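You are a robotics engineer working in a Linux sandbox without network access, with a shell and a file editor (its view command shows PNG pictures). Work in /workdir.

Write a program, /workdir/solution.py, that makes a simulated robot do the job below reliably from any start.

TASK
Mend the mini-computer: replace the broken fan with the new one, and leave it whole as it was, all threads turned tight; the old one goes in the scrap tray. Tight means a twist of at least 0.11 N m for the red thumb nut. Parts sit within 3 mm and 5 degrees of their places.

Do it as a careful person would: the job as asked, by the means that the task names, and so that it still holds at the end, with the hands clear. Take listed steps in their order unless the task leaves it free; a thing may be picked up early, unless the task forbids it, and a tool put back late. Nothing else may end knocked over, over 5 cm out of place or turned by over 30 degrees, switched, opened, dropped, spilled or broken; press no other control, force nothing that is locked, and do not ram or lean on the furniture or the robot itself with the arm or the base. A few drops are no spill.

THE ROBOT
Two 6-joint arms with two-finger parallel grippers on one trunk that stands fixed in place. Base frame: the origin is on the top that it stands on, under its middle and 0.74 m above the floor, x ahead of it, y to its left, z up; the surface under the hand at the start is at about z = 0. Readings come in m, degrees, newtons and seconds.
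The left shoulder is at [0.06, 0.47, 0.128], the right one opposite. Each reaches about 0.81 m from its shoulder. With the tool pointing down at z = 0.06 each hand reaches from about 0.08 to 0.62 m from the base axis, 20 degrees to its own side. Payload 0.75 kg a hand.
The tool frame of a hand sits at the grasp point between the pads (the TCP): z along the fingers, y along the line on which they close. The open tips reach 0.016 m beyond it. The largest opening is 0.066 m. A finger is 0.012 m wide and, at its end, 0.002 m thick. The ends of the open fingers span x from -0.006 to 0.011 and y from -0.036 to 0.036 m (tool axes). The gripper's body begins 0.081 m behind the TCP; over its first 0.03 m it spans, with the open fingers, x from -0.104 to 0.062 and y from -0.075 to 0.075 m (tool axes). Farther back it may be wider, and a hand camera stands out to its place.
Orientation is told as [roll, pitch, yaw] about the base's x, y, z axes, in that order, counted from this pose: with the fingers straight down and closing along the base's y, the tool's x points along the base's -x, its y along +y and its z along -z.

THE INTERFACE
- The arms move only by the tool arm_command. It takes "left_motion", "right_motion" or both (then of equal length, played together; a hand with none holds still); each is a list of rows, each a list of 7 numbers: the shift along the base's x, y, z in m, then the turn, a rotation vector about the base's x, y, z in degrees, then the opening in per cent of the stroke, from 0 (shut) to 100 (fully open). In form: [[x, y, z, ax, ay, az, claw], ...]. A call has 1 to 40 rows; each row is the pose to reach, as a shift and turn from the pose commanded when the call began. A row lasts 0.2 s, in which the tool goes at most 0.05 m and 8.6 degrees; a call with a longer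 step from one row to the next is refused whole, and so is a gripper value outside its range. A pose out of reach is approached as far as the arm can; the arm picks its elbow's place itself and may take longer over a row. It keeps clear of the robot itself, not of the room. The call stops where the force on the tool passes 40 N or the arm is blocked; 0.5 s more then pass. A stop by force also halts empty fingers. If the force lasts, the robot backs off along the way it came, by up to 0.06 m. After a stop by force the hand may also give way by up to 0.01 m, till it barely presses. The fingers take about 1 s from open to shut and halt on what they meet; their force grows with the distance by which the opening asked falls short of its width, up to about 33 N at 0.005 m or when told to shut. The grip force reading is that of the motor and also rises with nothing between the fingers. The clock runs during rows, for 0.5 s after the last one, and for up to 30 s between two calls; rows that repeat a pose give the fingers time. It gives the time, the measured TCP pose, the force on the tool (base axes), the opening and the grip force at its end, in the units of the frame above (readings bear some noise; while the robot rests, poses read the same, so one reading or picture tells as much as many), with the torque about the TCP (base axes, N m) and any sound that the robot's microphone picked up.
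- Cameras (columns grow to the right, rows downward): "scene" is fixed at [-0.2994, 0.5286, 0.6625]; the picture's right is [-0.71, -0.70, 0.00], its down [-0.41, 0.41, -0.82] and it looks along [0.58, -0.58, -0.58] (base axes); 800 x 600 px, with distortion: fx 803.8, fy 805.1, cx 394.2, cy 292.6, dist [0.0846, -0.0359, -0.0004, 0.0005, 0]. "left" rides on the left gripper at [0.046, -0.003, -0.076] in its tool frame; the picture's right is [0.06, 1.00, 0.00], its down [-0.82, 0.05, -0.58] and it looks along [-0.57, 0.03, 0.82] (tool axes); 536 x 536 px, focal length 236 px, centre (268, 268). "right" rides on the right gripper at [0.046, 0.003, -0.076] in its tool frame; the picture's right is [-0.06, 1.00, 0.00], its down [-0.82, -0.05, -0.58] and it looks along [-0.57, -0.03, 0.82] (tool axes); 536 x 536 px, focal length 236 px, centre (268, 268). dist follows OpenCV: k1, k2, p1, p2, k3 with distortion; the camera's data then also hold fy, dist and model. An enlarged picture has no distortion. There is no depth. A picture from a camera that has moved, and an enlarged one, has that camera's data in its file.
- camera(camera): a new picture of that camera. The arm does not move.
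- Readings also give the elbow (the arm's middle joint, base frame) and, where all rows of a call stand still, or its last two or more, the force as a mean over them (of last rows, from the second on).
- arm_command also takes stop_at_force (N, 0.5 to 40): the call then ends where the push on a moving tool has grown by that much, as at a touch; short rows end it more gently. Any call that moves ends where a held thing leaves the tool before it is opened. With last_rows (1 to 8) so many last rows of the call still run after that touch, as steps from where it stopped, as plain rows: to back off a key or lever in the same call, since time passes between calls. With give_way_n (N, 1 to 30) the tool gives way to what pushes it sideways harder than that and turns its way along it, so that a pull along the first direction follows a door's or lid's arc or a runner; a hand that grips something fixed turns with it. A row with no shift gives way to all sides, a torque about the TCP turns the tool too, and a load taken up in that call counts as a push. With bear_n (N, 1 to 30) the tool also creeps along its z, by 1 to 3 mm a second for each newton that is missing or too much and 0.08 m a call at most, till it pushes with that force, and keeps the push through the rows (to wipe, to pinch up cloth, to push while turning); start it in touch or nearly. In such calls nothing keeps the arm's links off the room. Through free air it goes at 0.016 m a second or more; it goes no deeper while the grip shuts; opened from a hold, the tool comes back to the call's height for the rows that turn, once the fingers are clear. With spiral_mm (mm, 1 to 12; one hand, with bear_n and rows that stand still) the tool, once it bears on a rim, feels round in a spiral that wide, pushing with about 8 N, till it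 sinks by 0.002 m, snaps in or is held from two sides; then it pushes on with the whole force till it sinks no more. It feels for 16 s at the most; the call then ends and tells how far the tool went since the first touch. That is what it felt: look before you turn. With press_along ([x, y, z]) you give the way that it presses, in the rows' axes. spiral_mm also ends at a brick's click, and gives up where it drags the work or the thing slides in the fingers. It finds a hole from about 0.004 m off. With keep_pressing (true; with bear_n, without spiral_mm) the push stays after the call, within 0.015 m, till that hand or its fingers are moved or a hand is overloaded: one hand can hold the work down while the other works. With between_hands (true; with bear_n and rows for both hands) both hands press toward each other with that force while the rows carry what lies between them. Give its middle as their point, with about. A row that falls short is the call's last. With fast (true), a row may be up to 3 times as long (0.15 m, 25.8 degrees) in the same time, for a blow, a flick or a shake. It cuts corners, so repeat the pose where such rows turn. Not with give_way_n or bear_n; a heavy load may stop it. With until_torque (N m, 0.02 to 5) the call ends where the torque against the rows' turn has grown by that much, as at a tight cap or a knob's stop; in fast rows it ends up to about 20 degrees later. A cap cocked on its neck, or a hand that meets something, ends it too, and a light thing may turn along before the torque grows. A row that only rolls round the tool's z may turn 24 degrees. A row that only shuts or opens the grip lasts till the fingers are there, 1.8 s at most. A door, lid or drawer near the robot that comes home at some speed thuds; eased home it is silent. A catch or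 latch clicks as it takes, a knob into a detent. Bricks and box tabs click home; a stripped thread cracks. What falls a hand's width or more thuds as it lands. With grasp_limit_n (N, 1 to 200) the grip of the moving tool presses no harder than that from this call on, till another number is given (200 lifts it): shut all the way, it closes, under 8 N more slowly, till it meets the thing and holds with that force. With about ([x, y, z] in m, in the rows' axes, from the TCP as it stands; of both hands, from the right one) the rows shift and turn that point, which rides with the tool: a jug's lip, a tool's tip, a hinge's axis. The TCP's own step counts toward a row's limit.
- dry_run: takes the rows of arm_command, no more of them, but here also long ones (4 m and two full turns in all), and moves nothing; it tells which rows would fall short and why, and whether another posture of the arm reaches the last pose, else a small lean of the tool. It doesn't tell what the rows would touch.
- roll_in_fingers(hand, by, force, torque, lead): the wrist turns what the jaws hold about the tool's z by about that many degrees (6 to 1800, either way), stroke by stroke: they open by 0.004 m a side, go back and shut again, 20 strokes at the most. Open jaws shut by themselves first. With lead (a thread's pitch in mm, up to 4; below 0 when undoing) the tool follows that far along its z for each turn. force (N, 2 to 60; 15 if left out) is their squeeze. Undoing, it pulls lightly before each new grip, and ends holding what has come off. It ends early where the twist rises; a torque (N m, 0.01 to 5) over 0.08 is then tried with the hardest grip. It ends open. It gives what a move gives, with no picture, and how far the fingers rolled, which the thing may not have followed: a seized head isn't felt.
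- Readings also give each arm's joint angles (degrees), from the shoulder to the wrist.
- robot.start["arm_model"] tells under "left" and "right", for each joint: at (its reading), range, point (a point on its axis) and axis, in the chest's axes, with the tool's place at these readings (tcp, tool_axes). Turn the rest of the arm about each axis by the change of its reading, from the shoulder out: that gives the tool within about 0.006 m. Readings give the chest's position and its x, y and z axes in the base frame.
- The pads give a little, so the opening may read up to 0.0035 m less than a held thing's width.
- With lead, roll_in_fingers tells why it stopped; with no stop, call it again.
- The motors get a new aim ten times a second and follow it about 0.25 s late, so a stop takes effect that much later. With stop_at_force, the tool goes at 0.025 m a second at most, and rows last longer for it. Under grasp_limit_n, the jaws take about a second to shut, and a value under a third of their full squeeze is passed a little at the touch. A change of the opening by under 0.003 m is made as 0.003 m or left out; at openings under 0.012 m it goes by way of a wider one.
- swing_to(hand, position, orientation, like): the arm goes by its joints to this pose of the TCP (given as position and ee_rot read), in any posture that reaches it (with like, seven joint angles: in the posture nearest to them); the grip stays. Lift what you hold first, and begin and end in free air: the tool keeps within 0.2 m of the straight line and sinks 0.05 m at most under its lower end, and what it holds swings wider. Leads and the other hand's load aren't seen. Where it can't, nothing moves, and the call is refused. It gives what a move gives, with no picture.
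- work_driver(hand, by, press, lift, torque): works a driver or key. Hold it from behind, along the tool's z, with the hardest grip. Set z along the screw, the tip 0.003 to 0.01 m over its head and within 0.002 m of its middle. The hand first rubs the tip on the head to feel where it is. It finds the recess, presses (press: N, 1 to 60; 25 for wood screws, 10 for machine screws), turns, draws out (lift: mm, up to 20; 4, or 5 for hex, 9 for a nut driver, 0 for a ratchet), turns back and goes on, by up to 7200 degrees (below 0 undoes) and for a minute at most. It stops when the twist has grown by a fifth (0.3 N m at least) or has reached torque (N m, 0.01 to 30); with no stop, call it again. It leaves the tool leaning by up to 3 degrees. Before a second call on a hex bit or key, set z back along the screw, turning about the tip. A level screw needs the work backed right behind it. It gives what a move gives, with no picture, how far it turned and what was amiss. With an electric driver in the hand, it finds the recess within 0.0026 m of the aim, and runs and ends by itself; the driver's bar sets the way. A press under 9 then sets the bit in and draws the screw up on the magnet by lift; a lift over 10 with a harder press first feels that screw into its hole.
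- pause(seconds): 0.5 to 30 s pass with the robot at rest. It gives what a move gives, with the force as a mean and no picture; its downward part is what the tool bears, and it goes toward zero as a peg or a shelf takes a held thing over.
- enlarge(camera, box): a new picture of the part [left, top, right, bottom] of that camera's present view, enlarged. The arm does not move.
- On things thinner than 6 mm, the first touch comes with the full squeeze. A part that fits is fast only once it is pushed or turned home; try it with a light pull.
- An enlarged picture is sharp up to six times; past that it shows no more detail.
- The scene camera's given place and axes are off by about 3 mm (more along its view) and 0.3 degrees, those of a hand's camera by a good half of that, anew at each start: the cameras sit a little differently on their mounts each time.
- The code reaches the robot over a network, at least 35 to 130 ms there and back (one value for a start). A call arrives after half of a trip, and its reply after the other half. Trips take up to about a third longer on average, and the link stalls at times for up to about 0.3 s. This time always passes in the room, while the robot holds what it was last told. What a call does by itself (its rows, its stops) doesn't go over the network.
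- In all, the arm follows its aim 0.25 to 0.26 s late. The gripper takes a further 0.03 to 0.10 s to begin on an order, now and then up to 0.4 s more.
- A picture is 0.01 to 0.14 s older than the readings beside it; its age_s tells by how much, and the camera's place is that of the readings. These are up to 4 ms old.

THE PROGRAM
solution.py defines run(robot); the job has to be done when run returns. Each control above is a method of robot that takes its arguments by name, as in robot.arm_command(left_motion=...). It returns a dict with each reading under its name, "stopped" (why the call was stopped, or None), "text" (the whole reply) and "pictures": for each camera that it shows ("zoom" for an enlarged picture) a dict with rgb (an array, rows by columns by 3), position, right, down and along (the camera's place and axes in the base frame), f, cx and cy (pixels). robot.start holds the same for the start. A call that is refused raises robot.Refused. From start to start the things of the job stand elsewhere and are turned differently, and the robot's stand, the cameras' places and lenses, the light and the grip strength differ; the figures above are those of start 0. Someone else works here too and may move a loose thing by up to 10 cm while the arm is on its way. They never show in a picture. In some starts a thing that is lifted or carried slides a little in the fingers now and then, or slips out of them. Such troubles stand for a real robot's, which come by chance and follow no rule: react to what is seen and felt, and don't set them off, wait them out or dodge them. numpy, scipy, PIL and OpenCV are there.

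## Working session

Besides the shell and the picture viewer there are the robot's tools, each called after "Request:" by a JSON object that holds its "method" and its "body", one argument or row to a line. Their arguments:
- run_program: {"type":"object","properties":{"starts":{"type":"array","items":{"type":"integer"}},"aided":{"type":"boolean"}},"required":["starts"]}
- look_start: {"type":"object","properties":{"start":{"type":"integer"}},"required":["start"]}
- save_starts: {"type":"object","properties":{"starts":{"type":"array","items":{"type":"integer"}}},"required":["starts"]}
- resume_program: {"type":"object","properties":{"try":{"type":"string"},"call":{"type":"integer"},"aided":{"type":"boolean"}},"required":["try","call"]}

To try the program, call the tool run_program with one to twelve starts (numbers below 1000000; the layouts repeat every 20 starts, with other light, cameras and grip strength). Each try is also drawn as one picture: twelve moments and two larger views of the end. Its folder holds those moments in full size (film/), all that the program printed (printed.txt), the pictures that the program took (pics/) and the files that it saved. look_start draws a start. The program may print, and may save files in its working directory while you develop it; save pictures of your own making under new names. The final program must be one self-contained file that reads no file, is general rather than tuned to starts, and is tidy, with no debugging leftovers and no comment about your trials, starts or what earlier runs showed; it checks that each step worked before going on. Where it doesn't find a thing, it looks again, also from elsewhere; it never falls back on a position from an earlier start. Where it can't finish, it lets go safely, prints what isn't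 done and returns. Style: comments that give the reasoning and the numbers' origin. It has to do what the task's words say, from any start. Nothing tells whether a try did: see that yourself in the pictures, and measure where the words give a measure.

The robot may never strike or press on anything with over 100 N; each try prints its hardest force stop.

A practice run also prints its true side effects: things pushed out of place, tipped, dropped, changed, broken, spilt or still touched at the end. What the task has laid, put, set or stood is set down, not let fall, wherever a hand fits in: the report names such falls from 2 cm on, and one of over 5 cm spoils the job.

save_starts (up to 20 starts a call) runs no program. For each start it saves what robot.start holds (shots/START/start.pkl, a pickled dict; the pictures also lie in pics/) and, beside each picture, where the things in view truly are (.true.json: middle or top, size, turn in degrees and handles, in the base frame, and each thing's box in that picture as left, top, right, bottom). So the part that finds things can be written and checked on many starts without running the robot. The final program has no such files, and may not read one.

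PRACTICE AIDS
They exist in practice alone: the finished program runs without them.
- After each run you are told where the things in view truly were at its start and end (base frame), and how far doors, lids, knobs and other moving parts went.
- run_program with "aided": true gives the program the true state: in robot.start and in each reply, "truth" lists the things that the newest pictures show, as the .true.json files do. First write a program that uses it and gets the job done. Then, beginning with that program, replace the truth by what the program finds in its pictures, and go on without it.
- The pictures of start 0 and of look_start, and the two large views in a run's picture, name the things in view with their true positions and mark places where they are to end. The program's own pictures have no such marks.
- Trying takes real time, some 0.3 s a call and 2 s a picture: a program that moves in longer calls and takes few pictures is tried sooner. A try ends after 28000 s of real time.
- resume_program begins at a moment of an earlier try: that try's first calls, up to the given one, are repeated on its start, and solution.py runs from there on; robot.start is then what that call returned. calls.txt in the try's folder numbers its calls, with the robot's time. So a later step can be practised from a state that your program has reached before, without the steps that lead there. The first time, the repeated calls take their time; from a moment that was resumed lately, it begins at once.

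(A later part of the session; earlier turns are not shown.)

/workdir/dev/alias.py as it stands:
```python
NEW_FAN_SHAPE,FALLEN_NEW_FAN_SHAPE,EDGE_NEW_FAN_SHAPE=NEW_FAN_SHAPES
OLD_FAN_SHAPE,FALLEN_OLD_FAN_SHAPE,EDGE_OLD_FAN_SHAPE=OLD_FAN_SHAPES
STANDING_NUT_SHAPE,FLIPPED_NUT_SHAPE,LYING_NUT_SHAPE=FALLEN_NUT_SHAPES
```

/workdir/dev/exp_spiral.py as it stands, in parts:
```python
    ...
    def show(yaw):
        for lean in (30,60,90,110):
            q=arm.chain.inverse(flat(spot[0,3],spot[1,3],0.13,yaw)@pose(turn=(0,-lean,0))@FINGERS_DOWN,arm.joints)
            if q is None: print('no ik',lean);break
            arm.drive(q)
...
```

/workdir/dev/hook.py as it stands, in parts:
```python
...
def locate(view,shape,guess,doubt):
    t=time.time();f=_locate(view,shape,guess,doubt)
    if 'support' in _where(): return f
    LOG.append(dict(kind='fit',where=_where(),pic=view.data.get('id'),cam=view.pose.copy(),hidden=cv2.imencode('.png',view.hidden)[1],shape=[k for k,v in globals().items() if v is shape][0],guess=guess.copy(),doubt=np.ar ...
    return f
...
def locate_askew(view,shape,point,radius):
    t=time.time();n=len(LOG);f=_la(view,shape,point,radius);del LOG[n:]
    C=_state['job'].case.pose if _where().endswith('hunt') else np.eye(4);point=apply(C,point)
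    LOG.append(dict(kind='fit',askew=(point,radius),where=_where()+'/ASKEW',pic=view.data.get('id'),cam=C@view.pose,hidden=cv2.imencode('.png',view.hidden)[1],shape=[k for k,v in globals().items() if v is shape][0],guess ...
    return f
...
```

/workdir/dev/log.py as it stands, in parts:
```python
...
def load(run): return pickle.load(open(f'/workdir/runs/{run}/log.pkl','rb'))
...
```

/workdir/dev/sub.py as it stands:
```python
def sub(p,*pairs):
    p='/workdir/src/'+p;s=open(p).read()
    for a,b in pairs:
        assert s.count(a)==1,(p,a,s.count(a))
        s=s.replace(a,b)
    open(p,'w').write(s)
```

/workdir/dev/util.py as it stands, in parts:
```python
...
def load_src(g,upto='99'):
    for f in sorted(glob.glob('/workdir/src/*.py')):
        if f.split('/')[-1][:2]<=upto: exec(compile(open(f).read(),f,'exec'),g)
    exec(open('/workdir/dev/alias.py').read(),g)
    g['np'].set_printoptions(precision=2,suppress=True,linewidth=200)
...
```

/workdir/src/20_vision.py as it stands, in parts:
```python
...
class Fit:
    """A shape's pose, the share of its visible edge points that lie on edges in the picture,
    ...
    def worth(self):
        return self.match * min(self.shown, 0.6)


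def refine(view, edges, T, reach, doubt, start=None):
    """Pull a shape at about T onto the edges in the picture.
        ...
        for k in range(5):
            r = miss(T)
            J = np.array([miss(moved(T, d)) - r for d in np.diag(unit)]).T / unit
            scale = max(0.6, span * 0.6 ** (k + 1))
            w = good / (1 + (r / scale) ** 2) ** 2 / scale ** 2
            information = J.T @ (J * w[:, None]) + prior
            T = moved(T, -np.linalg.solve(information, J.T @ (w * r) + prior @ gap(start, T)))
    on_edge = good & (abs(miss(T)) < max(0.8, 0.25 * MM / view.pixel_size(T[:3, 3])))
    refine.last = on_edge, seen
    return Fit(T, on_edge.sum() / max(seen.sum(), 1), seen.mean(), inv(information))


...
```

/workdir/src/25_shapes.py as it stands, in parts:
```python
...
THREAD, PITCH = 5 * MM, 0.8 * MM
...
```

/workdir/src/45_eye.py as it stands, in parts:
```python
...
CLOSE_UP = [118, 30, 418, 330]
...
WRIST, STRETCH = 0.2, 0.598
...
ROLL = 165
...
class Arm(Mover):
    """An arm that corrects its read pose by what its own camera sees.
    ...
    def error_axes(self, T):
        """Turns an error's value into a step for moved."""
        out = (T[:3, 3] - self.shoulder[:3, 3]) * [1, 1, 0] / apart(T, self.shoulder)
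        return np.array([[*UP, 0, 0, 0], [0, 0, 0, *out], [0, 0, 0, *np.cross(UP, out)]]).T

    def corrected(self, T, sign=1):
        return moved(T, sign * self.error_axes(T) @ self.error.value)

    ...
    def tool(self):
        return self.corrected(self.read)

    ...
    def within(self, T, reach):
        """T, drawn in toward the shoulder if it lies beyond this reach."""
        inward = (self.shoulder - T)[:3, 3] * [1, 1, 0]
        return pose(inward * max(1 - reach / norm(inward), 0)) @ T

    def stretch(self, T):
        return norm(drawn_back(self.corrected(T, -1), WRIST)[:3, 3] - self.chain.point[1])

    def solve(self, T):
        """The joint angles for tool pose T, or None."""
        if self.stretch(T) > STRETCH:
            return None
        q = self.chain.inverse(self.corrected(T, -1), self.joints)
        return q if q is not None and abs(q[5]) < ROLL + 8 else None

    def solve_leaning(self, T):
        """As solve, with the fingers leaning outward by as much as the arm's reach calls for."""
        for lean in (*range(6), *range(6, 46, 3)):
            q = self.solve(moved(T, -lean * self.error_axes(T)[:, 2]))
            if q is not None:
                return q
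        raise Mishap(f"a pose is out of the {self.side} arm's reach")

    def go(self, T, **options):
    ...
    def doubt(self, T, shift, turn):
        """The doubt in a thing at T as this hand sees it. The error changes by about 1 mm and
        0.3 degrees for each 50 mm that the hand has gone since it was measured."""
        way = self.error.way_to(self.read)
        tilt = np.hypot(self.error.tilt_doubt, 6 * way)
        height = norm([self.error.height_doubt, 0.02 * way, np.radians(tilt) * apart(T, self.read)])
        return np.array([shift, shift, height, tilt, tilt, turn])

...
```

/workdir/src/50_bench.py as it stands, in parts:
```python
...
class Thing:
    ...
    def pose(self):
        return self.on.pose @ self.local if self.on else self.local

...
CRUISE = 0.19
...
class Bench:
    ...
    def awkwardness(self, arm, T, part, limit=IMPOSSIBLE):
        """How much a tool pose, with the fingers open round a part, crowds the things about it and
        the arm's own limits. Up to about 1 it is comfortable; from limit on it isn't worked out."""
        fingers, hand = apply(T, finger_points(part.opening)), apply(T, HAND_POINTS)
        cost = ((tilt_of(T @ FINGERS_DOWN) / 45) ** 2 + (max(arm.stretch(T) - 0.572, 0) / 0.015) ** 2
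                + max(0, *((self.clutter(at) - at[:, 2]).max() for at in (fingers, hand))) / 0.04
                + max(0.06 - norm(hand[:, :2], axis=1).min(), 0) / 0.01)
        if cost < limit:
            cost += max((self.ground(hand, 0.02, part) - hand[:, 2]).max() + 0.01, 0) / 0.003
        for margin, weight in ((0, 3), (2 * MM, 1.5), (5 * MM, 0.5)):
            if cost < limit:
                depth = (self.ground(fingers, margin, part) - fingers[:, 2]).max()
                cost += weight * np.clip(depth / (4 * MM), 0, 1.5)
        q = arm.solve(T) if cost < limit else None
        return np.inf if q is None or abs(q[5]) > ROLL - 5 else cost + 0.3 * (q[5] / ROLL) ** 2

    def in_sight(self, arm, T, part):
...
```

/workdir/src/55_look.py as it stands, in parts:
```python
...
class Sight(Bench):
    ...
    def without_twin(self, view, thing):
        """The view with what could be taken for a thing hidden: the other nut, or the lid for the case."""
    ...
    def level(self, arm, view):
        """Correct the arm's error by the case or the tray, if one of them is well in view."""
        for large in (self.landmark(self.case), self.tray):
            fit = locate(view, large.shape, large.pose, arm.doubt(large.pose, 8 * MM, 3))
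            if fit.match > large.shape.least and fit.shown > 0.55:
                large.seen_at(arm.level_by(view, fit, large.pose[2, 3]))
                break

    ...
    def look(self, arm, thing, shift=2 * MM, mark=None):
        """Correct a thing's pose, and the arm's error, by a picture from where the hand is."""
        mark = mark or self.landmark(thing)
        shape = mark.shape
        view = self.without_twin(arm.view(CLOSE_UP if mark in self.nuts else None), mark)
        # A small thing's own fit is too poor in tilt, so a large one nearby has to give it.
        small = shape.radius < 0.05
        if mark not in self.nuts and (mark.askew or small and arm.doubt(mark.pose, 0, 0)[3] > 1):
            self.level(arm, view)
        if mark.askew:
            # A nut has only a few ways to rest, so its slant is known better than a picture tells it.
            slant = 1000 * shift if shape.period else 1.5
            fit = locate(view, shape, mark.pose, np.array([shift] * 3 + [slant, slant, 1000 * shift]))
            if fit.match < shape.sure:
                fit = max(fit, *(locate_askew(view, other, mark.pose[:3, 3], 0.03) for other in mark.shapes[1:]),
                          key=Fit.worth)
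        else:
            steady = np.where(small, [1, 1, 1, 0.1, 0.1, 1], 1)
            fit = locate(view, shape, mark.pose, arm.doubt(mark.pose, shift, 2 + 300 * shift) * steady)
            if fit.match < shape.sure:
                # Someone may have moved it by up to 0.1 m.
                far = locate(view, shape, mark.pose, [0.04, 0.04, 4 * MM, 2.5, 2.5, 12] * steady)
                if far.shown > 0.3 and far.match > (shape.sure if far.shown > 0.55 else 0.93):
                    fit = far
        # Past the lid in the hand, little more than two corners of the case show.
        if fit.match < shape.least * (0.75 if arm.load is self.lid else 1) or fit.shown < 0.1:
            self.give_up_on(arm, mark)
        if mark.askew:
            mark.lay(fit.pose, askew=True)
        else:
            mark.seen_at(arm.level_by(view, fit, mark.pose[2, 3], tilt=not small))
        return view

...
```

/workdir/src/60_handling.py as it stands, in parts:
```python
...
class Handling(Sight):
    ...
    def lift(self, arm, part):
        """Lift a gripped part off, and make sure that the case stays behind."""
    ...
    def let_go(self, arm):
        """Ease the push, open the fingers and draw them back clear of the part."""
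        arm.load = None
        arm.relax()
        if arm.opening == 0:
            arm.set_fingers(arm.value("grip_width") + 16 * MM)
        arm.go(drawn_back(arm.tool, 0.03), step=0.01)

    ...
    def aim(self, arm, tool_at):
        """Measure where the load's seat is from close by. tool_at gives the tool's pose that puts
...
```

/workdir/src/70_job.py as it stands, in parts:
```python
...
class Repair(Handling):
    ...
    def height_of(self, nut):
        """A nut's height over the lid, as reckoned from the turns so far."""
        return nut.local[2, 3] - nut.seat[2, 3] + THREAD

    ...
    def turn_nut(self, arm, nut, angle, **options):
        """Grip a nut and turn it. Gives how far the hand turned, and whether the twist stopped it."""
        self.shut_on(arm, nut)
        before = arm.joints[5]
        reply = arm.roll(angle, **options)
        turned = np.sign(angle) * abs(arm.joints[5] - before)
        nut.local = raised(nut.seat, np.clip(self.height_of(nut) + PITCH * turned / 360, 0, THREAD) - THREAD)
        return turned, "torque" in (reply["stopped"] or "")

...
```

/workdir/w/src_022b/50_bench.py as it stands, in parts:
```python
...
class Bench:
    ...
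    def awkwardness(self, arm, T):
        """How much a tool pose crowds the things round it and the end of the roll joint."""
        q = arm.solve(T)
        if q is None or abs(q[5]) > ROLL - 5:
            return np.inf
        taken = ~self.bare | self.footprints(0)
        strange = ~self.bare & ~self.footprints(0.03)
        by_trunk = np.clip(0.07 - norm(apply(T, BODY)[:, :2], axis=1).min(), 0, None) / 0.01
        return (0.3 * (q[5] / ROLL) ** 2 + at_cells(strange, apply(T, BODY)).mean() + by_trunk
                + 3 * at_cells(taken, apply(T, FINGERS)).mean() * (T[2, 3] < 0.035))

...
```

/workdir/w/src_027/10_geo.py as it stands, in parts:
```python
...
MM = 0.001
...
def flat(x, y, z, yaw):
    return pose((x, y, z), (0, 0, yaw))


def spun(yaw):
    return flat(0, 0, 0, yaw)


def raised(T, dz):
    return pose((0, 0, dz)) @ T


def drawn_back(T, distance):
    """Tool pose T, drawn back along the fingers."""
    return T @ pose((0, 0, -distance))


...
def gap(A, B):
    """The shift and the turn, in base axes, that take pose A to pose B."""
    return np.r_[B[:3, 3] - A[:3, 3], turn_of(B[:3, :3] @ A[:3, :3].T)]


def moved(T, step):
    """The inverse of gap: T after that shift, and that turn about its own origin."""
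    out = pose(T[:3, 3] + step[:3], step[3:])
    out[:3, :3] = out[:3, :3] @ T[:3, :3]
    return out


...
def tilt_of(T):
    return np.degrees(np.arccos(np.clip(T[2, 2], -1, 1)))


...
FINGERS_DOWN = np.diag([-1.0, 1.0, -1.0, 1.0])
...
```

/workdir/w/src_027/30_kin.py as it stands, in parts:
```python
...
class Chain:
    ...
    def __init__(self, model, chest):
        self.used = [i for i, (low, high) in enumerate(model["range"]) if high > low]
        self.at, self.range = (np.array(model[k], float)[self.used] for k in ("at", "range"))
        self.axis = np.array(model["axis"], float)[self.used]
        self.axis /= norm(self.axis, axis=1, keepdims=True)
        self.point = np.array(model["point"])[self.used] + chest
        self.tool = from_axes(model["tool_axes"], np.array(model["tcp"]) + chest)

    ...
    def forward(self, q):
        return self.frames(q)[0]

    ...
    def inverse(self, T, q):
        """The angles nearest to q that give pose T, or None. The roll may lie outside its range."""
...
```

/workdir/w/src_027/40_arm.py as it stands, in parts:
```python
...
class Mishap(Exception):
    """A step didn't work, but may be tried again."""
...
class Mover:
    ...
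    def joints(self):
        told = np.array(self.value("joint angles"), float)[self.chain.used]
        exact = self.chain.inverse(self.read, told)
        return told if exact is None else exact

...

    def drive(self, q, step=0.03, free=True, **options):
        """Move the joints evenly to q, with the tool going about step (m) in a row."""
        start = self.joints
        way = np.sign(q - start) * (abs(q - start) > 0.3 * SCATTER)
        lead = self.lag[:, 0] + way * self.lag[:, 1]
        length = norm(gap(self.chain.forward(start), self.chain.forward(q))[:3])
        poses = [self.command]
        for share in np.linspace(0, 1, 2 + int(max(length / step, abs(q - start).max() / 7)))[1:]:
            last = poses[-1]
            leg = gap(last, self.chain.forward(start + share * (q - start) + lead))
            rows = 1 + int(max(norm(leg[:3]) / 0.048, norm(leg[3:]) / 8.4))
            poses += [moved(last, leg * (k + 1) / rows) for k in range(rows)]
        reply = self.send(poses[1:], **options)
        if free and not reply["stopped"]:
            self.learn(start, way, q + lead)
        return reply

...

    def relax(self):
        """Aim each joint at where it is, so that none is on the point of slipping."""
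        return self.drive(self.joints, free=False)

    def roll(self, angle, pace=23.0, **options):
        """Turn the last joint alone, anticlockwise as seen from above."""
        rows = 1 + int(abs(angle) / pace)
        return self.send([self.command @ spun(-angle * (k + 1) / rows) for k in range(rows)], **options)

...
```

```bash
cd /workdir; export OMP_NUM_THREADS=1 OPENBLAS_NUM_THREADS=1; for s in 203 207 208 213 214 215 216 217 218 219; do python3 w/mis.py 028_start$s | cut -c1-230; done; python3 dev/fits.py 028_start212 2 600 586 562
```

```text
028_start207 365 #594 scrap/make_ready/put_aside/set_down/travel/__init__ ('the broken fan slipped out of the fingers',)
      before [('omputer', [391, 152, 27], -81.0, 0), ('ir duct', [222, 287, 9], -81.0, 0), ('ter lid', [361, 363, 9], -80.0, 0), ('new fan', [220, 70, 6], -144.0, 0), ('umb nut', [237, 203, 7], -150.0, 0), ('umb nut', [505, 300, 7
      after [('ken fan', [133, -18, 6], -45.0, 0)]
028_start207 409 #694 scrap/travel/__init__ ('the broken fan slipped out of the fingers',)
      before [('omputer', [391, 152, 27], -81.0, 0), ('ir duct', [222, 287, 9], -81.0, 0), ('ter lid', [361, 363, 9], -80.0, 0), ('new fan', [220, 70, 6], -144.0, 0), ('umb nut', [237, 203, 7], -150.0, 0), ('umb nut', [505, 300, 7
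      after [('ken fan', [288, -104, 10], 36.0, 0)]
028_start208 458 #790 scrap/take/grip/approach/look/give_up_on/__init__ ("the broken fan isn't where it was",)
      fit#787 TRAY (318.4 -192.8 -1.6 y-22.2 t0.8) d [19.6, 15.5, -1.6, 0.8, -0.0, 0.5] m0.50 s0.58
      fit#788 OLD_FAN (127.9 2.6 0.0 y-3.5 t0.0) d [3.9, 13.0, 0.0, 0.0, 0.0, -1.3] m0.11 s0.96
      fit#789 OLD_FAN (175.9 5.9 3.9 y-3.2 t0.2) d [52.0, 16.3, 3.9, 0.0, -0.2, -1.0] m0.58 s1.00
028_start213 511 #898 fit/enter/aim/travel/__init__ ('the lid slipped out of the fingers',)
      before [('omputer', [251, -11, 27], -75.0, 0), ('ir duct', [251, -12, 41], -75.0, 0), ('ter lid', [393, 163, 76], -75.0, 0), ('new fan', [251, -11, 30], 15.0, 0), ('umb nut', [95, 137, 7], -105.0, 0), ('umb nut', [421, -156,
      after [('ter lid', [369, 95, 9], -74.0, 0)]
028_start214 386 #636 scrap/travel/__init__ ('the broken fan slipped out of the fingers',)
      before [('omputer', [249, 77, 27], -23.0, 0), ('ir duct', [179, 259, 9], -23.0, 0), ('ter lid', [330, 306, 9], -21.0, 0), ('new fan', [147, -116, 6], -122.0, 0), ('umb nut', [135, 160, 7], -114.0, 0), ('umb nut', [391, 128, 
      after [('ken fan', [268, 114, 28], -24.0, 27)]
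028_start214 387 #638 recover/empty_hand/let_go/relax ('the right arm was stopped (stopped in row 1 (right hand): the held t
      before [('omputer', [249, 77, 27], -23.0, 0), ('ir duct', [179, 259, 9], -23.0, 0), ('ter lid', [330, 306, 9], -21.0, 0), ('new fan', [147, -116, 6], -122.0, 0), ('umb nut', [135, 160, 7], -114.0, 0), ('umb nut', [391, 128, 
      after []
028_start215 569 #1017 screw_on/enter/look/give_up_on/__init__ ("the case isn't where it was",)
      fit#1014 NUT (359.7 193.7 74.6 y6.0 t0.5) d [0.7, 0.1, -1.2, -0.1, 0.3, 0.0] m0.74 s0.81
      fit#1015 LID (312.7 125.5 40.2 y7.3 t0.9) d [3.7, -4.0, -1.8, 0.8, 0.4, 0.5] m0.66 s0.46
      fit#1016 LID (312.7 124.8 39.1 y24.8 t0.6) d [3.7, -4.7, -2.9, -0.6, -0.3, 18.0] m0.25 s0.50
028_start216 455 #778 fit/fetch/make_ready/put_aside/set_down/travel/__init__ ('the new fan slipped out of the fingers',)
      before [('omputer', [336, 149, 27], -53.0, 0), ('ir duct', [184, 261, 9], -53.0, 0), ('ter lid', [291, 378, 9], -52.0, 0), ('new fan', [138, -165, 26], 85.0, 0), ('umb nut', [173, 136, 7], -134.0, 0), ('umb nut', [490, 267, 
      after [('new fan', [145, -81, 6], 94.0, 0)]
028_start219 390 #647 scrap/set_down/travel/__init__ ('the broken fan slipped out of the fingers',)
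      before [('omputer', [434, 243, 27], -100.0, 0), ('ir duct', [490, 409, 9], -101.0, 0), ('ter lid', [243, 262, 9], -101.0, 0), ('new fan', [160, 9, 6], -52.0, 0), ('umb nut', [396, 400, 7], -148.0, 0), ('umb nut', [366, 95, 7
      after [('ken fan', [300, -68, 10], 175.0, 0)]
```

View /workdir/w/o.png

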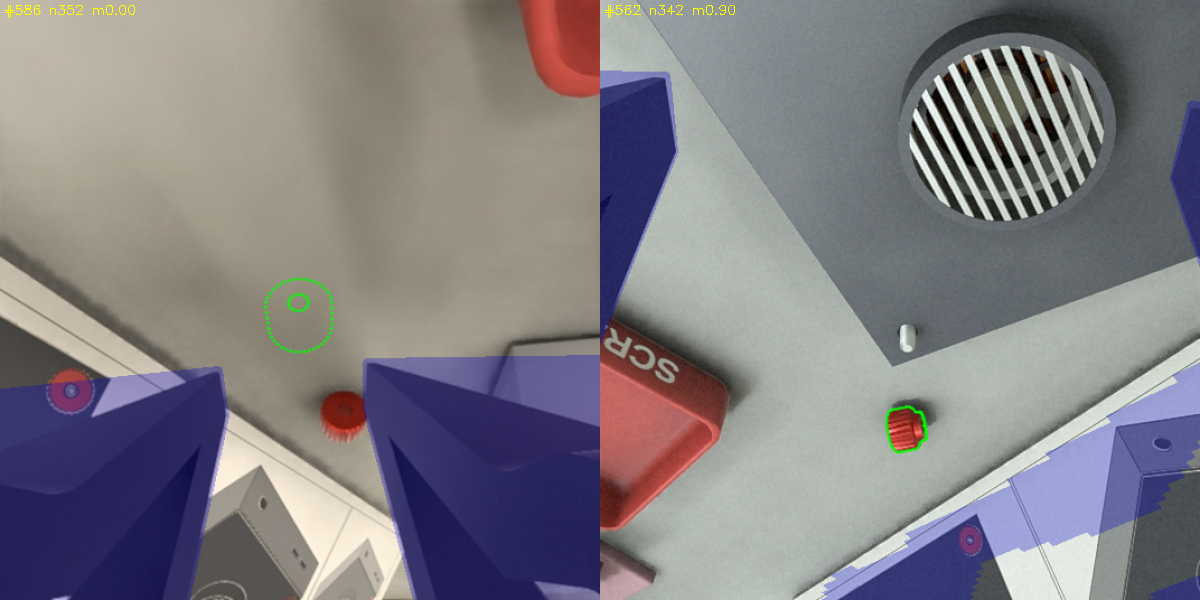

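```bash
cd /workdir; export OMP_NUM_THREADS=1 OPENBLAS_NUM_THREADS=1; python3 dev/fits.py 028_start215 1 900 1015; cat w/trav.py | head -40; cat dev/util.py | head -60; cat src/10_geo.py | sed -n 1,92p
```

```text
import sys;sys.path.insert(0,'/workdir/w');sys.path.insert(0,'/workdir/dev')
from bare2 import *
SH=dict(lid=LID_SHAPE,nut=NUT_SHAPE,fan=NEW_FAN_SHAPE,duct=DUCT_SHAPE)
def tallmap(strange,slope,margin,op):
    s=strange.astype(np.uint8)
    if op: s=cv2.morphologyEx(s,cv2.MORPH_OPEN,np.ones((op,op)))
    d=(cv2.distanceTransform(s,cv2.DIST_L2,5)-cv2.distanceTransform(1-s,cv2.DIST_L2,5))*CELL
    return np.clip(slope*(d+margin),0,.27)
MODELS=[(3,.02,7),(2,.02,7),(1.5,.03,7),(3,.0,7)]
res=[]
for run in sys.argv[1:]:
    V,L=survey_views(run);st=[e for e in L if e['kind']=='init'][0]['start']
    ch={s:Chain(st['arm_model'][s],np.array(st['chest position'])) for s in('left','right')}
    strange=~np.any([bare_cells(v) for v in V],0);done=set();grp=[];arms=None;tall=None;n=0
    for i,e in enumerate(L):
        if e['kind']=='map':
            for k,T in e['poses'].items():
                sh=CASE_SHAPE if 'case' in k else TRAY_SHAPE if 'tray' in k else SH[k[:-1].split()[-1]]
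                strange&=~(abs(apply(inv(T),CELLS)[...,:2])<sh.body.max(0)[:2]+.03).all(-1)
            tall=None
        if e['kind']=='fit' and e['where'].endswith('overlook/look') and e['pic'] not in done:
            done.add(e['pic']);strange&=~bare_cells(getview(run,L,e)[0]);tall=None
        if e['kind']=='call': arms=e.get('arms',arms);n=e['n']
        if e['kind']=='drive' and e['where'].endswith('travel') and (not grp or grp[0]['where']==e['where']): grp.append(e);ga=arms;continue
        if grp and (e['kind']=='drive' or e['kind']=='fit'):
            side=grp[0]['side'];q0,q1=grp[0]['q0'],grp[-1]['q'];used=max([g['T'][2,3] for g in grp]+[grp[0]['T0'][2,3]]);A=ga[side];w=grp[0]['where'];grp=[]
            if used>.185: continue
            if tall is None: tall=[tallmap(strange,*m) for m in MODELS]
            pts=np.vstack([finger_points(.06),HAND_POINTS]+([apply(A['grip'],SH[A['load'].split()[-1]].cloud)] if A['load'] else []))
            need=np.zeros(len(MODELS))
            for q in np.linspace(q0,q1,10):
                T=ch[side].forward(q);at=apply(T,pts)
                need=np.maximum(need,[T[2,3]+(at_cells(t,at)-at[:,2]).max()+.014 for t in tall])
            need=np.minimum(need,.19);res.append((bool(A['load']),used,*need))
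            if A['load'] and need[0]>used+.04: print(run,n,w[-30:],side,A['load'],np.round(ch[side].forward(q0)[:2,3]*1e3),np.round(ch[side].forward(q1)[:2,3]*1e3),'used %.0f'%(used*1e3),np.round(need*1e3))
r=np.array(res)
for l in(0,1):
    x=r[r[:,0]==l];print('load',l,len(x),'used',x[:,1].mean().round(3),'raised>2cm',(x[:,2:]>x[:,1:2]+.02).mean(0).round(2),'mean',np.maximum(x[:,2:],x[:,1:2]).mean(0).round(3))
import glob,pickle,json,sys
def load_src(g,upto='99'):
    for f in sorted(glob.glob('/workdir/src/*.py')):
        if f.split('/')[-1][:2]<=upto: exec(compile(open(f).read(),f,'exec'),g)
    exec(open('/workdir/dev/alias.py').read(),g)
    g['np'].set_printoptions(precision=2,suppress=True,linewidth=200)
def draw(g,view,items,scale=1):
    cv2,np=g['cv2'],g['np']
    im=view.data['rgb'][:,:,::-1].copy();im=(255*(im/255)**0.8).astype(np.uint8)
    im[view.hidden>0]=(im[view.hidden>0]*0.7+[60,0,0]).astype(np.uint8)
    im=cv2.resize(im,None,fx=scale,fy=scale,interpolation=cv2.INTER_CUBIC)
    for (E,T),col in zip(items,[(0,255,0),(255,0,255),(0,255,255),(255,255,0)]*5):
        for a in view.crossing(E,T)[1]:
            if abs(a).max()<3000: cv2.circle(im,(int((a[0]+.5)*scale*16-8),int((a[1]+.5)*scale*16-8)),12,col,-1,cv2.LINE_AA,4)
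    return im
def sheet(g,ims,cols,sz=None,path='/workdir/w/o.png'):
    cv2,np=g['cv2'],g['np']
    if sz: ims=[cv2.resize(i,(sz,int(sz*i.shape[0]/i.shape[1])),interpolation=cv2.INTER_AREA) for i in ims]
    H=max(i.shape[0] for i in ims);W=max(i.shape[1] for i in ims)
    ims=[np.pad(i,((0,H-i.shape[0]),(0,W-i.shape[1]),(0,0))) for i in ims]
    while len(ims)%cols: ims.append(ims[0]*0)
    cv2.imwrite(path,np.vstack([np.hstack(ims[i:i+cols]) for i in range(0,len(ims),cols)]))
def plots(grid,cols,w=260,h=230,path='/workdir/w/o.png',line=False):
    """grid: list of (title,[(x,y),...])"""
    import cv2,numpy as np
    ims=[];C=[(0,0,220),(0,160,0),(220,0,0),(0,160,220),(200,0,200),(160,160,0),(0,0,0),(120,120,120),(0,90,140)]
    for t,S in grid:
        im=np.full((h,w,3),255,np.uint8);S=[(np.array(x,float),np.array(y,float)) for x,y in S]
        X=np.concatenate([x for x,y in S]);Y=np.concatenate([y for x,y in S]);x0,x1,y0,y1=X.min(),X.max()+1e-9,Y.min(),Y.max()+1e-9
        f=lambda x,y:(int(8+(x-x0)/(x1-x0)*(w-16)),int(h-16-(y-y0)/(y1-y0)*(h-34)))
        cv2.line(im,f(x0,0),f(x1,0),(200,200,200));cv2.line(im,f(0,y0),f(0,y1),(200,200,200))
        for i,(x,y) in enumerate(S):
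            for k,(a,b) in enumerate(zip(x,y)):
                cv2.circle(im,f(a,b),2,C[i%9],-1)
                if line and k: cv2.line(im,f(x[k-1],y[k-1]),f(a,b),C[i%9])
        cv2.putText(im,f'{t} y {y0:.2f}..{y1:.2f}',(3,12),0,.42,(0,0,0));cv2.putText(im,f'x {x0:.2f}..{x1:.2f}',(3,h-3),0,.42,(0,0,0));cv2.rectangle(im,(0,0),(w,h),(0,0,0));ims.append(im)
    while len(ims)%cols: ims.append(ims[0]*0)
    cv2.imwrite(path,np.vstack([np.hstack(ims[i:i+cols]) for i in range(0,len(ims),cols)]))
def readpose(g,r,h):
    T=g['pose'](r[h+'_position']);T[:3,:3]=g['Rotation'].from_euler('xyz',r[h+'_ee_rot'],degrees=True).as_matrix();return T@g['FINGERS_DOWN']
def rectify(g,v,T,z,half,res,c=(0,0)):
    cv2,np=g['cv2'],g['np'];a=np.arange(-half,half+1e-6,res);X,Y=np.meshgrid(a+c[0],-a+c[1])
    uv=v.project(g['apply'](T,np.stack([X,Y,0*X+z],-1)*1e-3)).astype(np.float32)
    return cv2.remap(v.data['rgb'][:,:,::-1].copy(),uv,None,cv2.INTER_CUBIC)
import copy
from contextlib import suppress
from functools import partial

import cv2
import numpy as np
from numpy.linalg import inv, norm
from scipy.spatial.transform import Rotation

MM = 0.001
UP = np.array([0.0, 0.0, 1.0])


# ---------------------------------------------------------------- poses (4 x 4; m and degrees)

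def pose(position=(0, 0, 0), turn=(0, 0, 0)):
    """The pose with this position and this rotation vector."""
    T = np.eye(4)
    T[:3, :3] = Rotation.from_rotvec(np.array(turn, float), degrees=True).as_matrix()
    T[:3, 3] = position
    return T


def from_axes(axes, position):
    """The pose nearest to three rounded axes."""
    u, _, v = np.linalg.svd(np.array(axes, float).T)
    T = pose(position)
    T[:3, :3] = u @ v
    return T


def flat(x, y, z, yaw):
    return pose((x, y, z), (0, 0, yaw))


def spun(yaw):
    return flat(0, 0, 0, yaw)


def raised(T, dz):
    return pose((0, 0, dz)) @ T


def drawn_back(T, distance):
    """Tool pose T, drawn back along the fingers."""
    return T @ pose((0, 0, -distance))


def apply(T, points):
    return np.asarray(points) @ T[:3, :3].T + T[:3, 3]


def turn_of(R):
    return Rotation.from_matrix(R[:3, :3]).as_rotvec(degrees=True)


def gap(A, B):
    """The shift and the turn, in base axes, that take pose A to pose B."""
    return np.r_[B[:3, 3] - A[:3, 3], turn_of(B[:3, :3] @ A[:3, :3].T)]


def moved(T, step):
    """The inverse of gap: T after that shift, and that turn about its own origin."""
    out = pose(T[:3, 3] + step[:3], step[3:])
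    out[:3, :3] = out[:3, :3] @ T[:3, :3]
    return out


def yaw_of(T):
    return np.degrees(np.arctan2(T[1, 0] - T[0, 1], T[0, 0] + T[1, 1]))


def tilt_of(T):
    return np.degrees(np.arccos(np.clip(T[2, 2], -1, 1)))


def levelled(T, z):
    return flat(T[0, 3], T[1, 3], z, yaw_of(T))


def wrap(angle, period=360.0):
    return (angle + period / 2) % period - period / 2


def apart(A, B):
    return norm(A[:2, 3] - B[:2, 3])


# The tool's axes with the fingers straight down and no yaw.
FINGERS_DOWN = np.diag([-1.0, 1.0, -1.0, 1.0])
UPSIDE_DOWN = pose(turn=(180, 0, 0))
```

View /workdir/w/o.png

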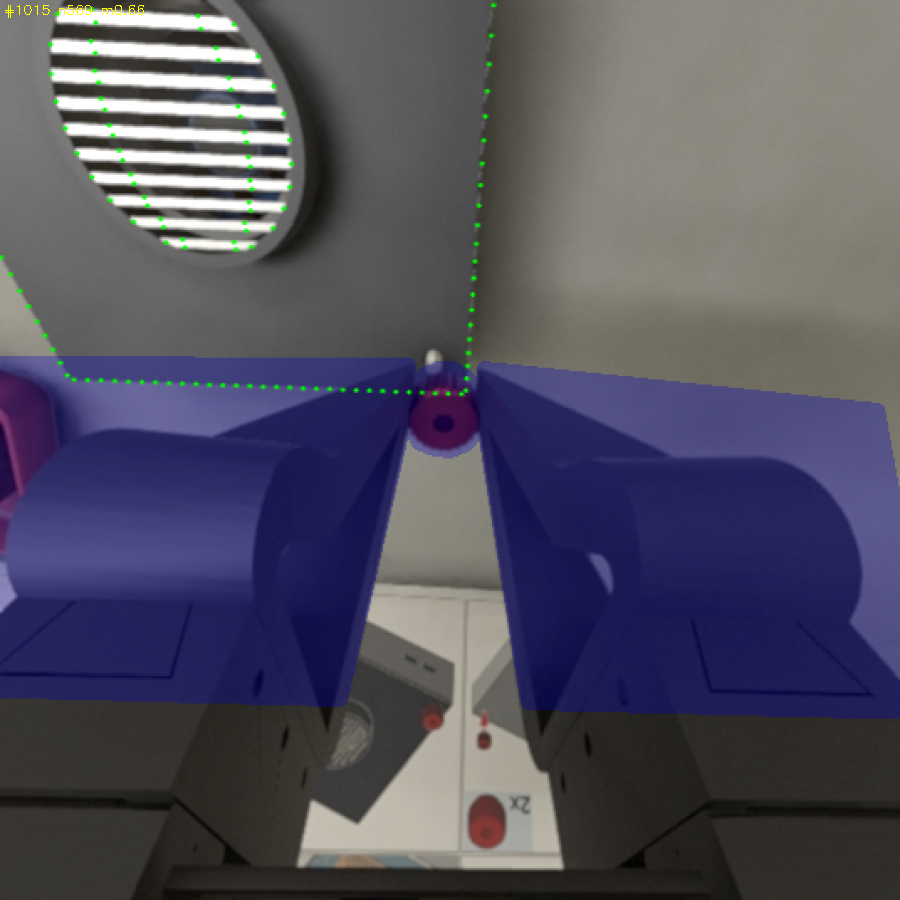

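```bash
cd /workdir; cp -r src w/src_028; cd dev; cat > /tmp/e1.py <<'E'
from sub import sub
sub('30_kin.py',
('''        self.axis = np.array(model["axis"], float)[self.used]
''','''        # With the wrist straight, two joints line up and would spin for the smallest move.
        self.range[4, 0] = 15
        self.axis = np.array(model["axis"], float)[self.used]
'''))
sub('45_eye.py',
('''        """The joint angles for tool pose T, or None."""
        if self.stretch(T) > STRETCH:
            return None
        q = self.chain.inverse(self.corrected(T, -1), self.joints)
        return q if q is not None and abs(q[5]) < ROLL + 8 else None

    def solve_leaning(self, T):
        """As solve, with the fingers leaning outward by as much as the arm's reach calls for."""
        for lean in (*range(6), *range(6, 46, 3)):
            q = self.solve(moved(T, -lean * self.error_axes(T)[:, 2]))
            if q is not None:
                return q
''','''        """The joint angles for tool pose T, or None."""
        if self.stretch(T) > STRETCH:
            return None
        return self.chain.inverse(self.corrected(T, -1), self.joints)

    def solve_leaning(self, T):
        """As solve, with the fingers leaning by as much as the arm's reach or its wrist calls for."""
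        for lean in sorted((*range(6), *range(6, 46, 3), *range(-45, 0, 5)), key=abs):
            q = self.solve(moved(T, -lean * self.error_axes(T)[:, 2]))
            if q is not None:
                # Near its end the roll joint falls short, rather than go round the other way.
                side = self.joints[5] if abs(self.joints[5]) > ROLL - 30 else q[5]
                return q if abs(q[5]) < ROLL + 6 else np.r_[q[:5], np.sign(side) * (ROLL + 6)]
'''))
sub('50_bench.py',
('''        return np.inf if q is None or abs(q[5]) > ROLL - 5 else cost + 0.3 * (q[5] / ROLL) ** 2
''','''        if q is None or abs(q[5]) > ROLL - 5:
            return np.inf
        return cost + 0.3 * (q[5] / ROLL) ** 2 + (max(35 - q[4], 0) / 5) ** 2
'''))
sub('40_arm.py',
('''    def drive(self, q, step=0.03, free=True, **options):
        """Move the joints evenly to q, with the tool going about step (m) in a row."""''',
'''    def drive(self, q, step=0.03, free=True, sink=0.0, **options):
        """Move the joints evenly to q, with the tool going about step (m) in a row. Unless it is
        free, it may touch something. sink lowers the aim."""'''),
('''            leg = gap(last, self.chain.forward(start + share * (q - start) + lead))''',
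'''            leg = gap(last, raised(self.chain.forward(start + share * (q - start) + lead), -sink))'''),
('''    def relax(self):
        """Aim each joint at where it is, so that none is on the point of slipping."""
        return self.drive(self.joints, free=False)''',
'''    def relax(self, sink=0.0):
        """Aim each joint at where it is, so that none is on the point of slipping."""
        return self.drive(self.joints, free=False, sink=sink)'''))
sub('60_handling.py',
('''        """Ease the push, open the fingers and draw them back clear of the part."""
        arm.load = None
        arm.relax()
''','''        """Ease the push, open the fingers and draw them back clear of the part. The aim stays a
        little low, for a joint whose sag is misjudged would lift the part again."""
        arm.load = None
        arm.relax(sink=3 * MM)
'''))
sub('70_job.py',
('''        before = arm.joints[5]
        reply = arm.roll(angle, **options)
        turned = np.sign(angle) * abs(arm.joints[5] - before)
        nut.local = raised(nut.seat, np.clip(self.height_of(nut) + PITCH * turned / 360, 0, THREAD) - THREAD)
''','''        before, gripped_at = arm.joints[5], arm.tool[2, 3]
        reply = arm.roll(angle, **options)
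        turned = np.sign(angle) * abs(arm.joints[5] - before)
        nut.local = raised(nut.seat, np.clip(self.height_of(nut) + PITCH * turned / 360, 0, THREAD) - THREAD)
        if arm.tool[2, 3] > gripped_at + 2 * MM and self.height_of(nut) > THREAD - 1.5 * MM:
            # The stud stands only 3 mm into a loose nut, so it would fall off if it were let go now.
            self.lift(arm, nut)
            raise Mishap("a loose nut rose with the hand")
'''))
sub('55_look.py',
('''        view = self.without_twin(arm.view(CLOSE_UP if mark in self.nuts else None), mark)
        # A small thing's own fit is too poor in tilt, so a large one nearby has to give it.
        small = shape.radius < 0.05
        if mark not in self.nuts and (mark.askew or small and arm.doubt(mark.pose, 0, 0)[3] > 1):
            self.level(arm, view)
        if mark.askew:
            # A nut has only a few ways to rest, so its slant is known better than a picture tells it.
            slant = 1000 * shift if shape.period else 1.5
            fit = locate(view, shape, mark.pose, np.array([shift] * 3 + [slant, slant, 1000 * shift]))
            if fit.match < shape.sure:
                fit = max(fit, *(locate_askew(view, other, mark.pose[:3, 3], 0.03) for other in mark.shapes[1:]),
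                          key=Fit.worth)
''','''        # A small thing's own fit is too poor in tilt, so a large one nearby has to give it.
        small = shape.radius < 0.05
        if mark.askew or small and mark not in self.nuts and arm.doubt(mark.pose, 0, 0)[3] > 1:
            self.level(arm, arm.view())
        view = self.without_twin(arm.view(CLOSE_UP if mark in self.nuts else None), mark)
        if mark.askew:
            # A nut has only a few ways to rest, so its slant is known better than a picture tells it.
            slant = 1000 * shift if shape.period else 1.5
            fit = locate(view, shape, mark.pose, np.array([shift] * 3 + [slant, slant, 1000 * shift]))
            if fit.match < shape.sure:
                # Its pose came from several pictures, so another one has to fit this one clearly better.
                other = max((locate_askew(view, fallen, mark.pose[:3, 3], 0.03) for fallen in mark.shapes[1:]),
                            key=Fit.worth)
                fit = other if other.worth() > 1.25 * fit.worth() and other.match > shape.least else fit
'''),
('''        # Past the lid in the hand, little more than two corners of the case show.
        if fit.match < shape.least * (0.75 if arm.load is self.lid else 1) or fit.shown < 0.1:''',
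'''        # Little shows of the case past the lid or from over a stud, and a fallen thing is partly in shade.
        poor = 0.75 if arm.load in (self.lid, *self.nuts) else 0.88 if mark.askew else 1
        if fit.match < shape.least * poor or fit.shown < 0.1:'''))
E
python3 /tmp/e1.py; cd ..; cat dev/build.py; cat dev/exp_drop.py
```

```text
"""build.py [extra files...]: concatenates src into solution.py, then the extras"""
import glob,sys
s=''.join(open(f).read() for f in sorted(glob.glob('/workdir/src/*.py')))
for f in sys.argv[1:]: s+='\n'+open(f).read()
open('/workdir/solution.py','w').write(s);compile(s,'solution.py','exec');print(len(s.split('\n')),'lines')
# ---- injected drops (development only)
import zlib
def tr(reply,name): return [(np.round(np.array(t['centre'])*1e3).astype(int).tolist(),t['yaw'],t['tilt']) for t in reply.get('truth') or [] if 'centre' in t and name in t['name']]
_drive2=Mover.drive;_lift=Handling.lift;DROP=dict(left=None,count=0,seen={})
def lift2(self,arm,part):
    rng=DROP['rng'];key=(id(part),bool(part.on));DROP['left']=None
    if key not in DROP['seen'] and not part.askew:
        DROP['seen'][key]=1
        if rng.random()<CHANCE[part.name.split()[-1]] and DROP['count']<MAXDROPS: DROP['left']=int(rng.choice([1,2,2,3,3,4]))
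    return _lift(self,arm,part)
Handling.lift=lift2
def drive3(self,q,*a,**k):
    if self.load and DROP['left'] is not None:
        if DROP['left']==0:
            DROP['left']=None;DROP['count']+=1;share=DROP['rng'].uniform(.1,1);q0=self.joints
            _drive2(self,q0+share*(q-q0),*a,**k);part=self.load;T=self.tool@self.grip
            # the fingers open while the arm goes on a little
            self.opening=min(part.width+.008,STROKE);Mover.send(self,[self.command]*2);self.opening=0
            self.link.call('pause',seconds=.5)
            msg='DROP %s at %s n%d'%(part.name,np.round(T[:3,3]*1e3),_state['n']);print(msg);LOG.append(dict(kind='note',where='drop',text=msg))
            self.go(raised(self.tool,.02));self.send([self.command]*5)
        else: DROP['left']-=1
    return _drive2(self,q,*a,**k)
Mover.drive=drive3
_note=Sight.note
def note2(self,part,T):
    _note(self,part,T);msg='NOTED %s c%s tilt %.0f on %s askew %s | true %s n%d'%(part.name,np.round(apply(T,[0,0,part.shape.top/2])*1e3),tilt_of(T),part.on and part.on.name,part.askew,tr(self.link.reading,part.name.split()[-1] if 'fan' not in part.name else part.name),_state['n']);print(msg);LOG.append(dict(kind='note',where='note',text=msg))
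Sight.note=note2
CHANCE=dict(nut=.3,lid=.35,duct=.35,fan=.8);MAXDROPS=4
def _run(robot):
    DROP['rng']=np.random.default_rng(zlib.crc32(robot.start['pictures']['scene']['rgb'].tobytes()))
    repair,mishaps,shaken=Repair(robot),0,False
    for _ in range(80):
        steps=repair.open_steps()
        if not steps or mishaps>14+DROP['count'] or time.time()-_T0>4200: break
        name,step=('clearing up',repair.recover) if shaken else steps[0]
        try: step();shaken=False
        except (Mishap,robot.Refused) as mishap:
            print(f"While {name}: {mishap}. n{_state['n']}");mishaps,shaken=mishaps+1,True
    for arm in repair.arms: repair.withdraw(arm)
    left=[name for name,_ in repair.open_steps()]
    print("Not done: "+", ".join(left)+"." if left else "The fan is replaced.")Traceback (most recent call last):
  File "/tmp/e1.py", line 1, in <module>
    from sub import sub
ModuleNotFoundError: No module named 'sub'
```

```bash
cd /workdir/dev; PYTHONPATH=. python3 /tmp/e1.py; cd ..; export OMP_NUM_THREADS=1 OPENBLAS_NUM_THREADS=1; cat > w/ik.py <<'E'
import sys;sys.path.insert(0,'/workdir/dev')
from util import *
load_src(globals())
s=pickle.load(open('/workdir/shots/0/start.pkl','rb'))
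class R:
    start=s
    class Refused(Exception): pass
job=Repair(R());arm=job.arms[0];job.strange[:]=-1
Q={'q':arm.joints};home=arm.solve(arm.home)
Arm.joints=property(lambda self:Q['q']);Arm.read=property(lambda self:self.chain.forward(Q['q']))
rng=np.random.default_rng(0);n=bad=miss=0;worst=[]
for i in range(1500):
    a,r=rng.uniform(-100,10),rng.uniform(.22,.68);p=np.array([.06+r*np.cos(np.radians(a)),.47+r*np.sin(np.radians(a)),rng.uniform(.01,.07)])
    T=flat(*p,rng.uniform(0,360))@pose(turn=(0,rng.choice([0,15,30,42,55,70,85]),0))@spun(rng.uniform(0,360))@FINGERS_DOWN
    Q['q']=home;q=arm.solve(T)
    if q is None and arm.stretch(T)<STRETCH:
        for k in range(6):
            Q['q']=home+rng.normal(size=6)*[20,10,10,80,30,80];q2=arm.solve(T)
            if q2 is not None and q2[4]>25 and abs(q2[5])<160: miss+=1;break
    if q is None or abs(q[5])>160 or q[4]<22 or arm.stretch(T)>.595: continue
    n+=1;Q['q']=q
    try:
        qs=[q]
        for S in(drawn_back(T,.03),raised(drawn_back(T,.03),CRUISE-drawn_back(T,.03)[2,3]),None,arm.home):
            if S is None: S=arm.within(drawn_back(T,.03),.48);S=raised(S,CRUISE-S[2,3])
            Q['q']=arm.solve_leaning(S);qs.append(Q['q'])
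        d=abs(np.diff(qs,axis=0));low=min(arm.chain.forward(x)[2,3] for x in np.linspace(qs[3],qs[4],12))
        worst.append((d[0].max(),d[1].max(),d[2].max(),low,abs(q[3])))
    except Mishap: bad+=1;print('stuck',len(qs),np.round(p*1e3),np.round(q),tilt_of(T@FINGERS_DOWN))
w=np.array(worst);print(n,'bad',bad,'missed',miss);print(np.percentile(w,[0,1,50,90,99,100],axis=0))
E
python3 w/ik.py
```

```text
944 bad 0 missed 34
[[  2.71   7.51   0.     0.17   0.  ]
 [  3.02  10.28   0.     0.18   0.01]
 [  5.48  20.84   0.     0.19  30.95]
 [  8.22  32.54  26.01   0.19  97.02]
 [ 19.13  83.97  53.47   0.19 152.54]
 [ 29.63 331.24  63.88   0.19 168.36]]
```

```bash
cd /workdir/dev; cat > /tmp/e2.py <<'E'
from sub import sub
sub('50_bench.py',
('''        return cost + 0.3 * (q[5] / ROLL) ** 2 + (max(35 - q[4], 0) / 5) ** 2
''','''        # A wrist that is nearly straight or turned over swings far for a small move of the tool.
        return cost + 0.3 * (q[5] / ROLL) ** 2 + (max(35 - q[4], 0) / 5 + max(abs(q[3]) - 100, 0) / 15) ** 2
'''))
sub('20_vision.py',('''    refine.last = on_edge, seen
''',''))
E
PYTHONPATH=. python3 /tmp/e2.py; cd ..; awk 'length>120{print FILENAME": "FNR": "length}' src/*.py; python3 dev/build.py dev/hook.py dev/exp_drop.py
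```

```text
2186 lines
```

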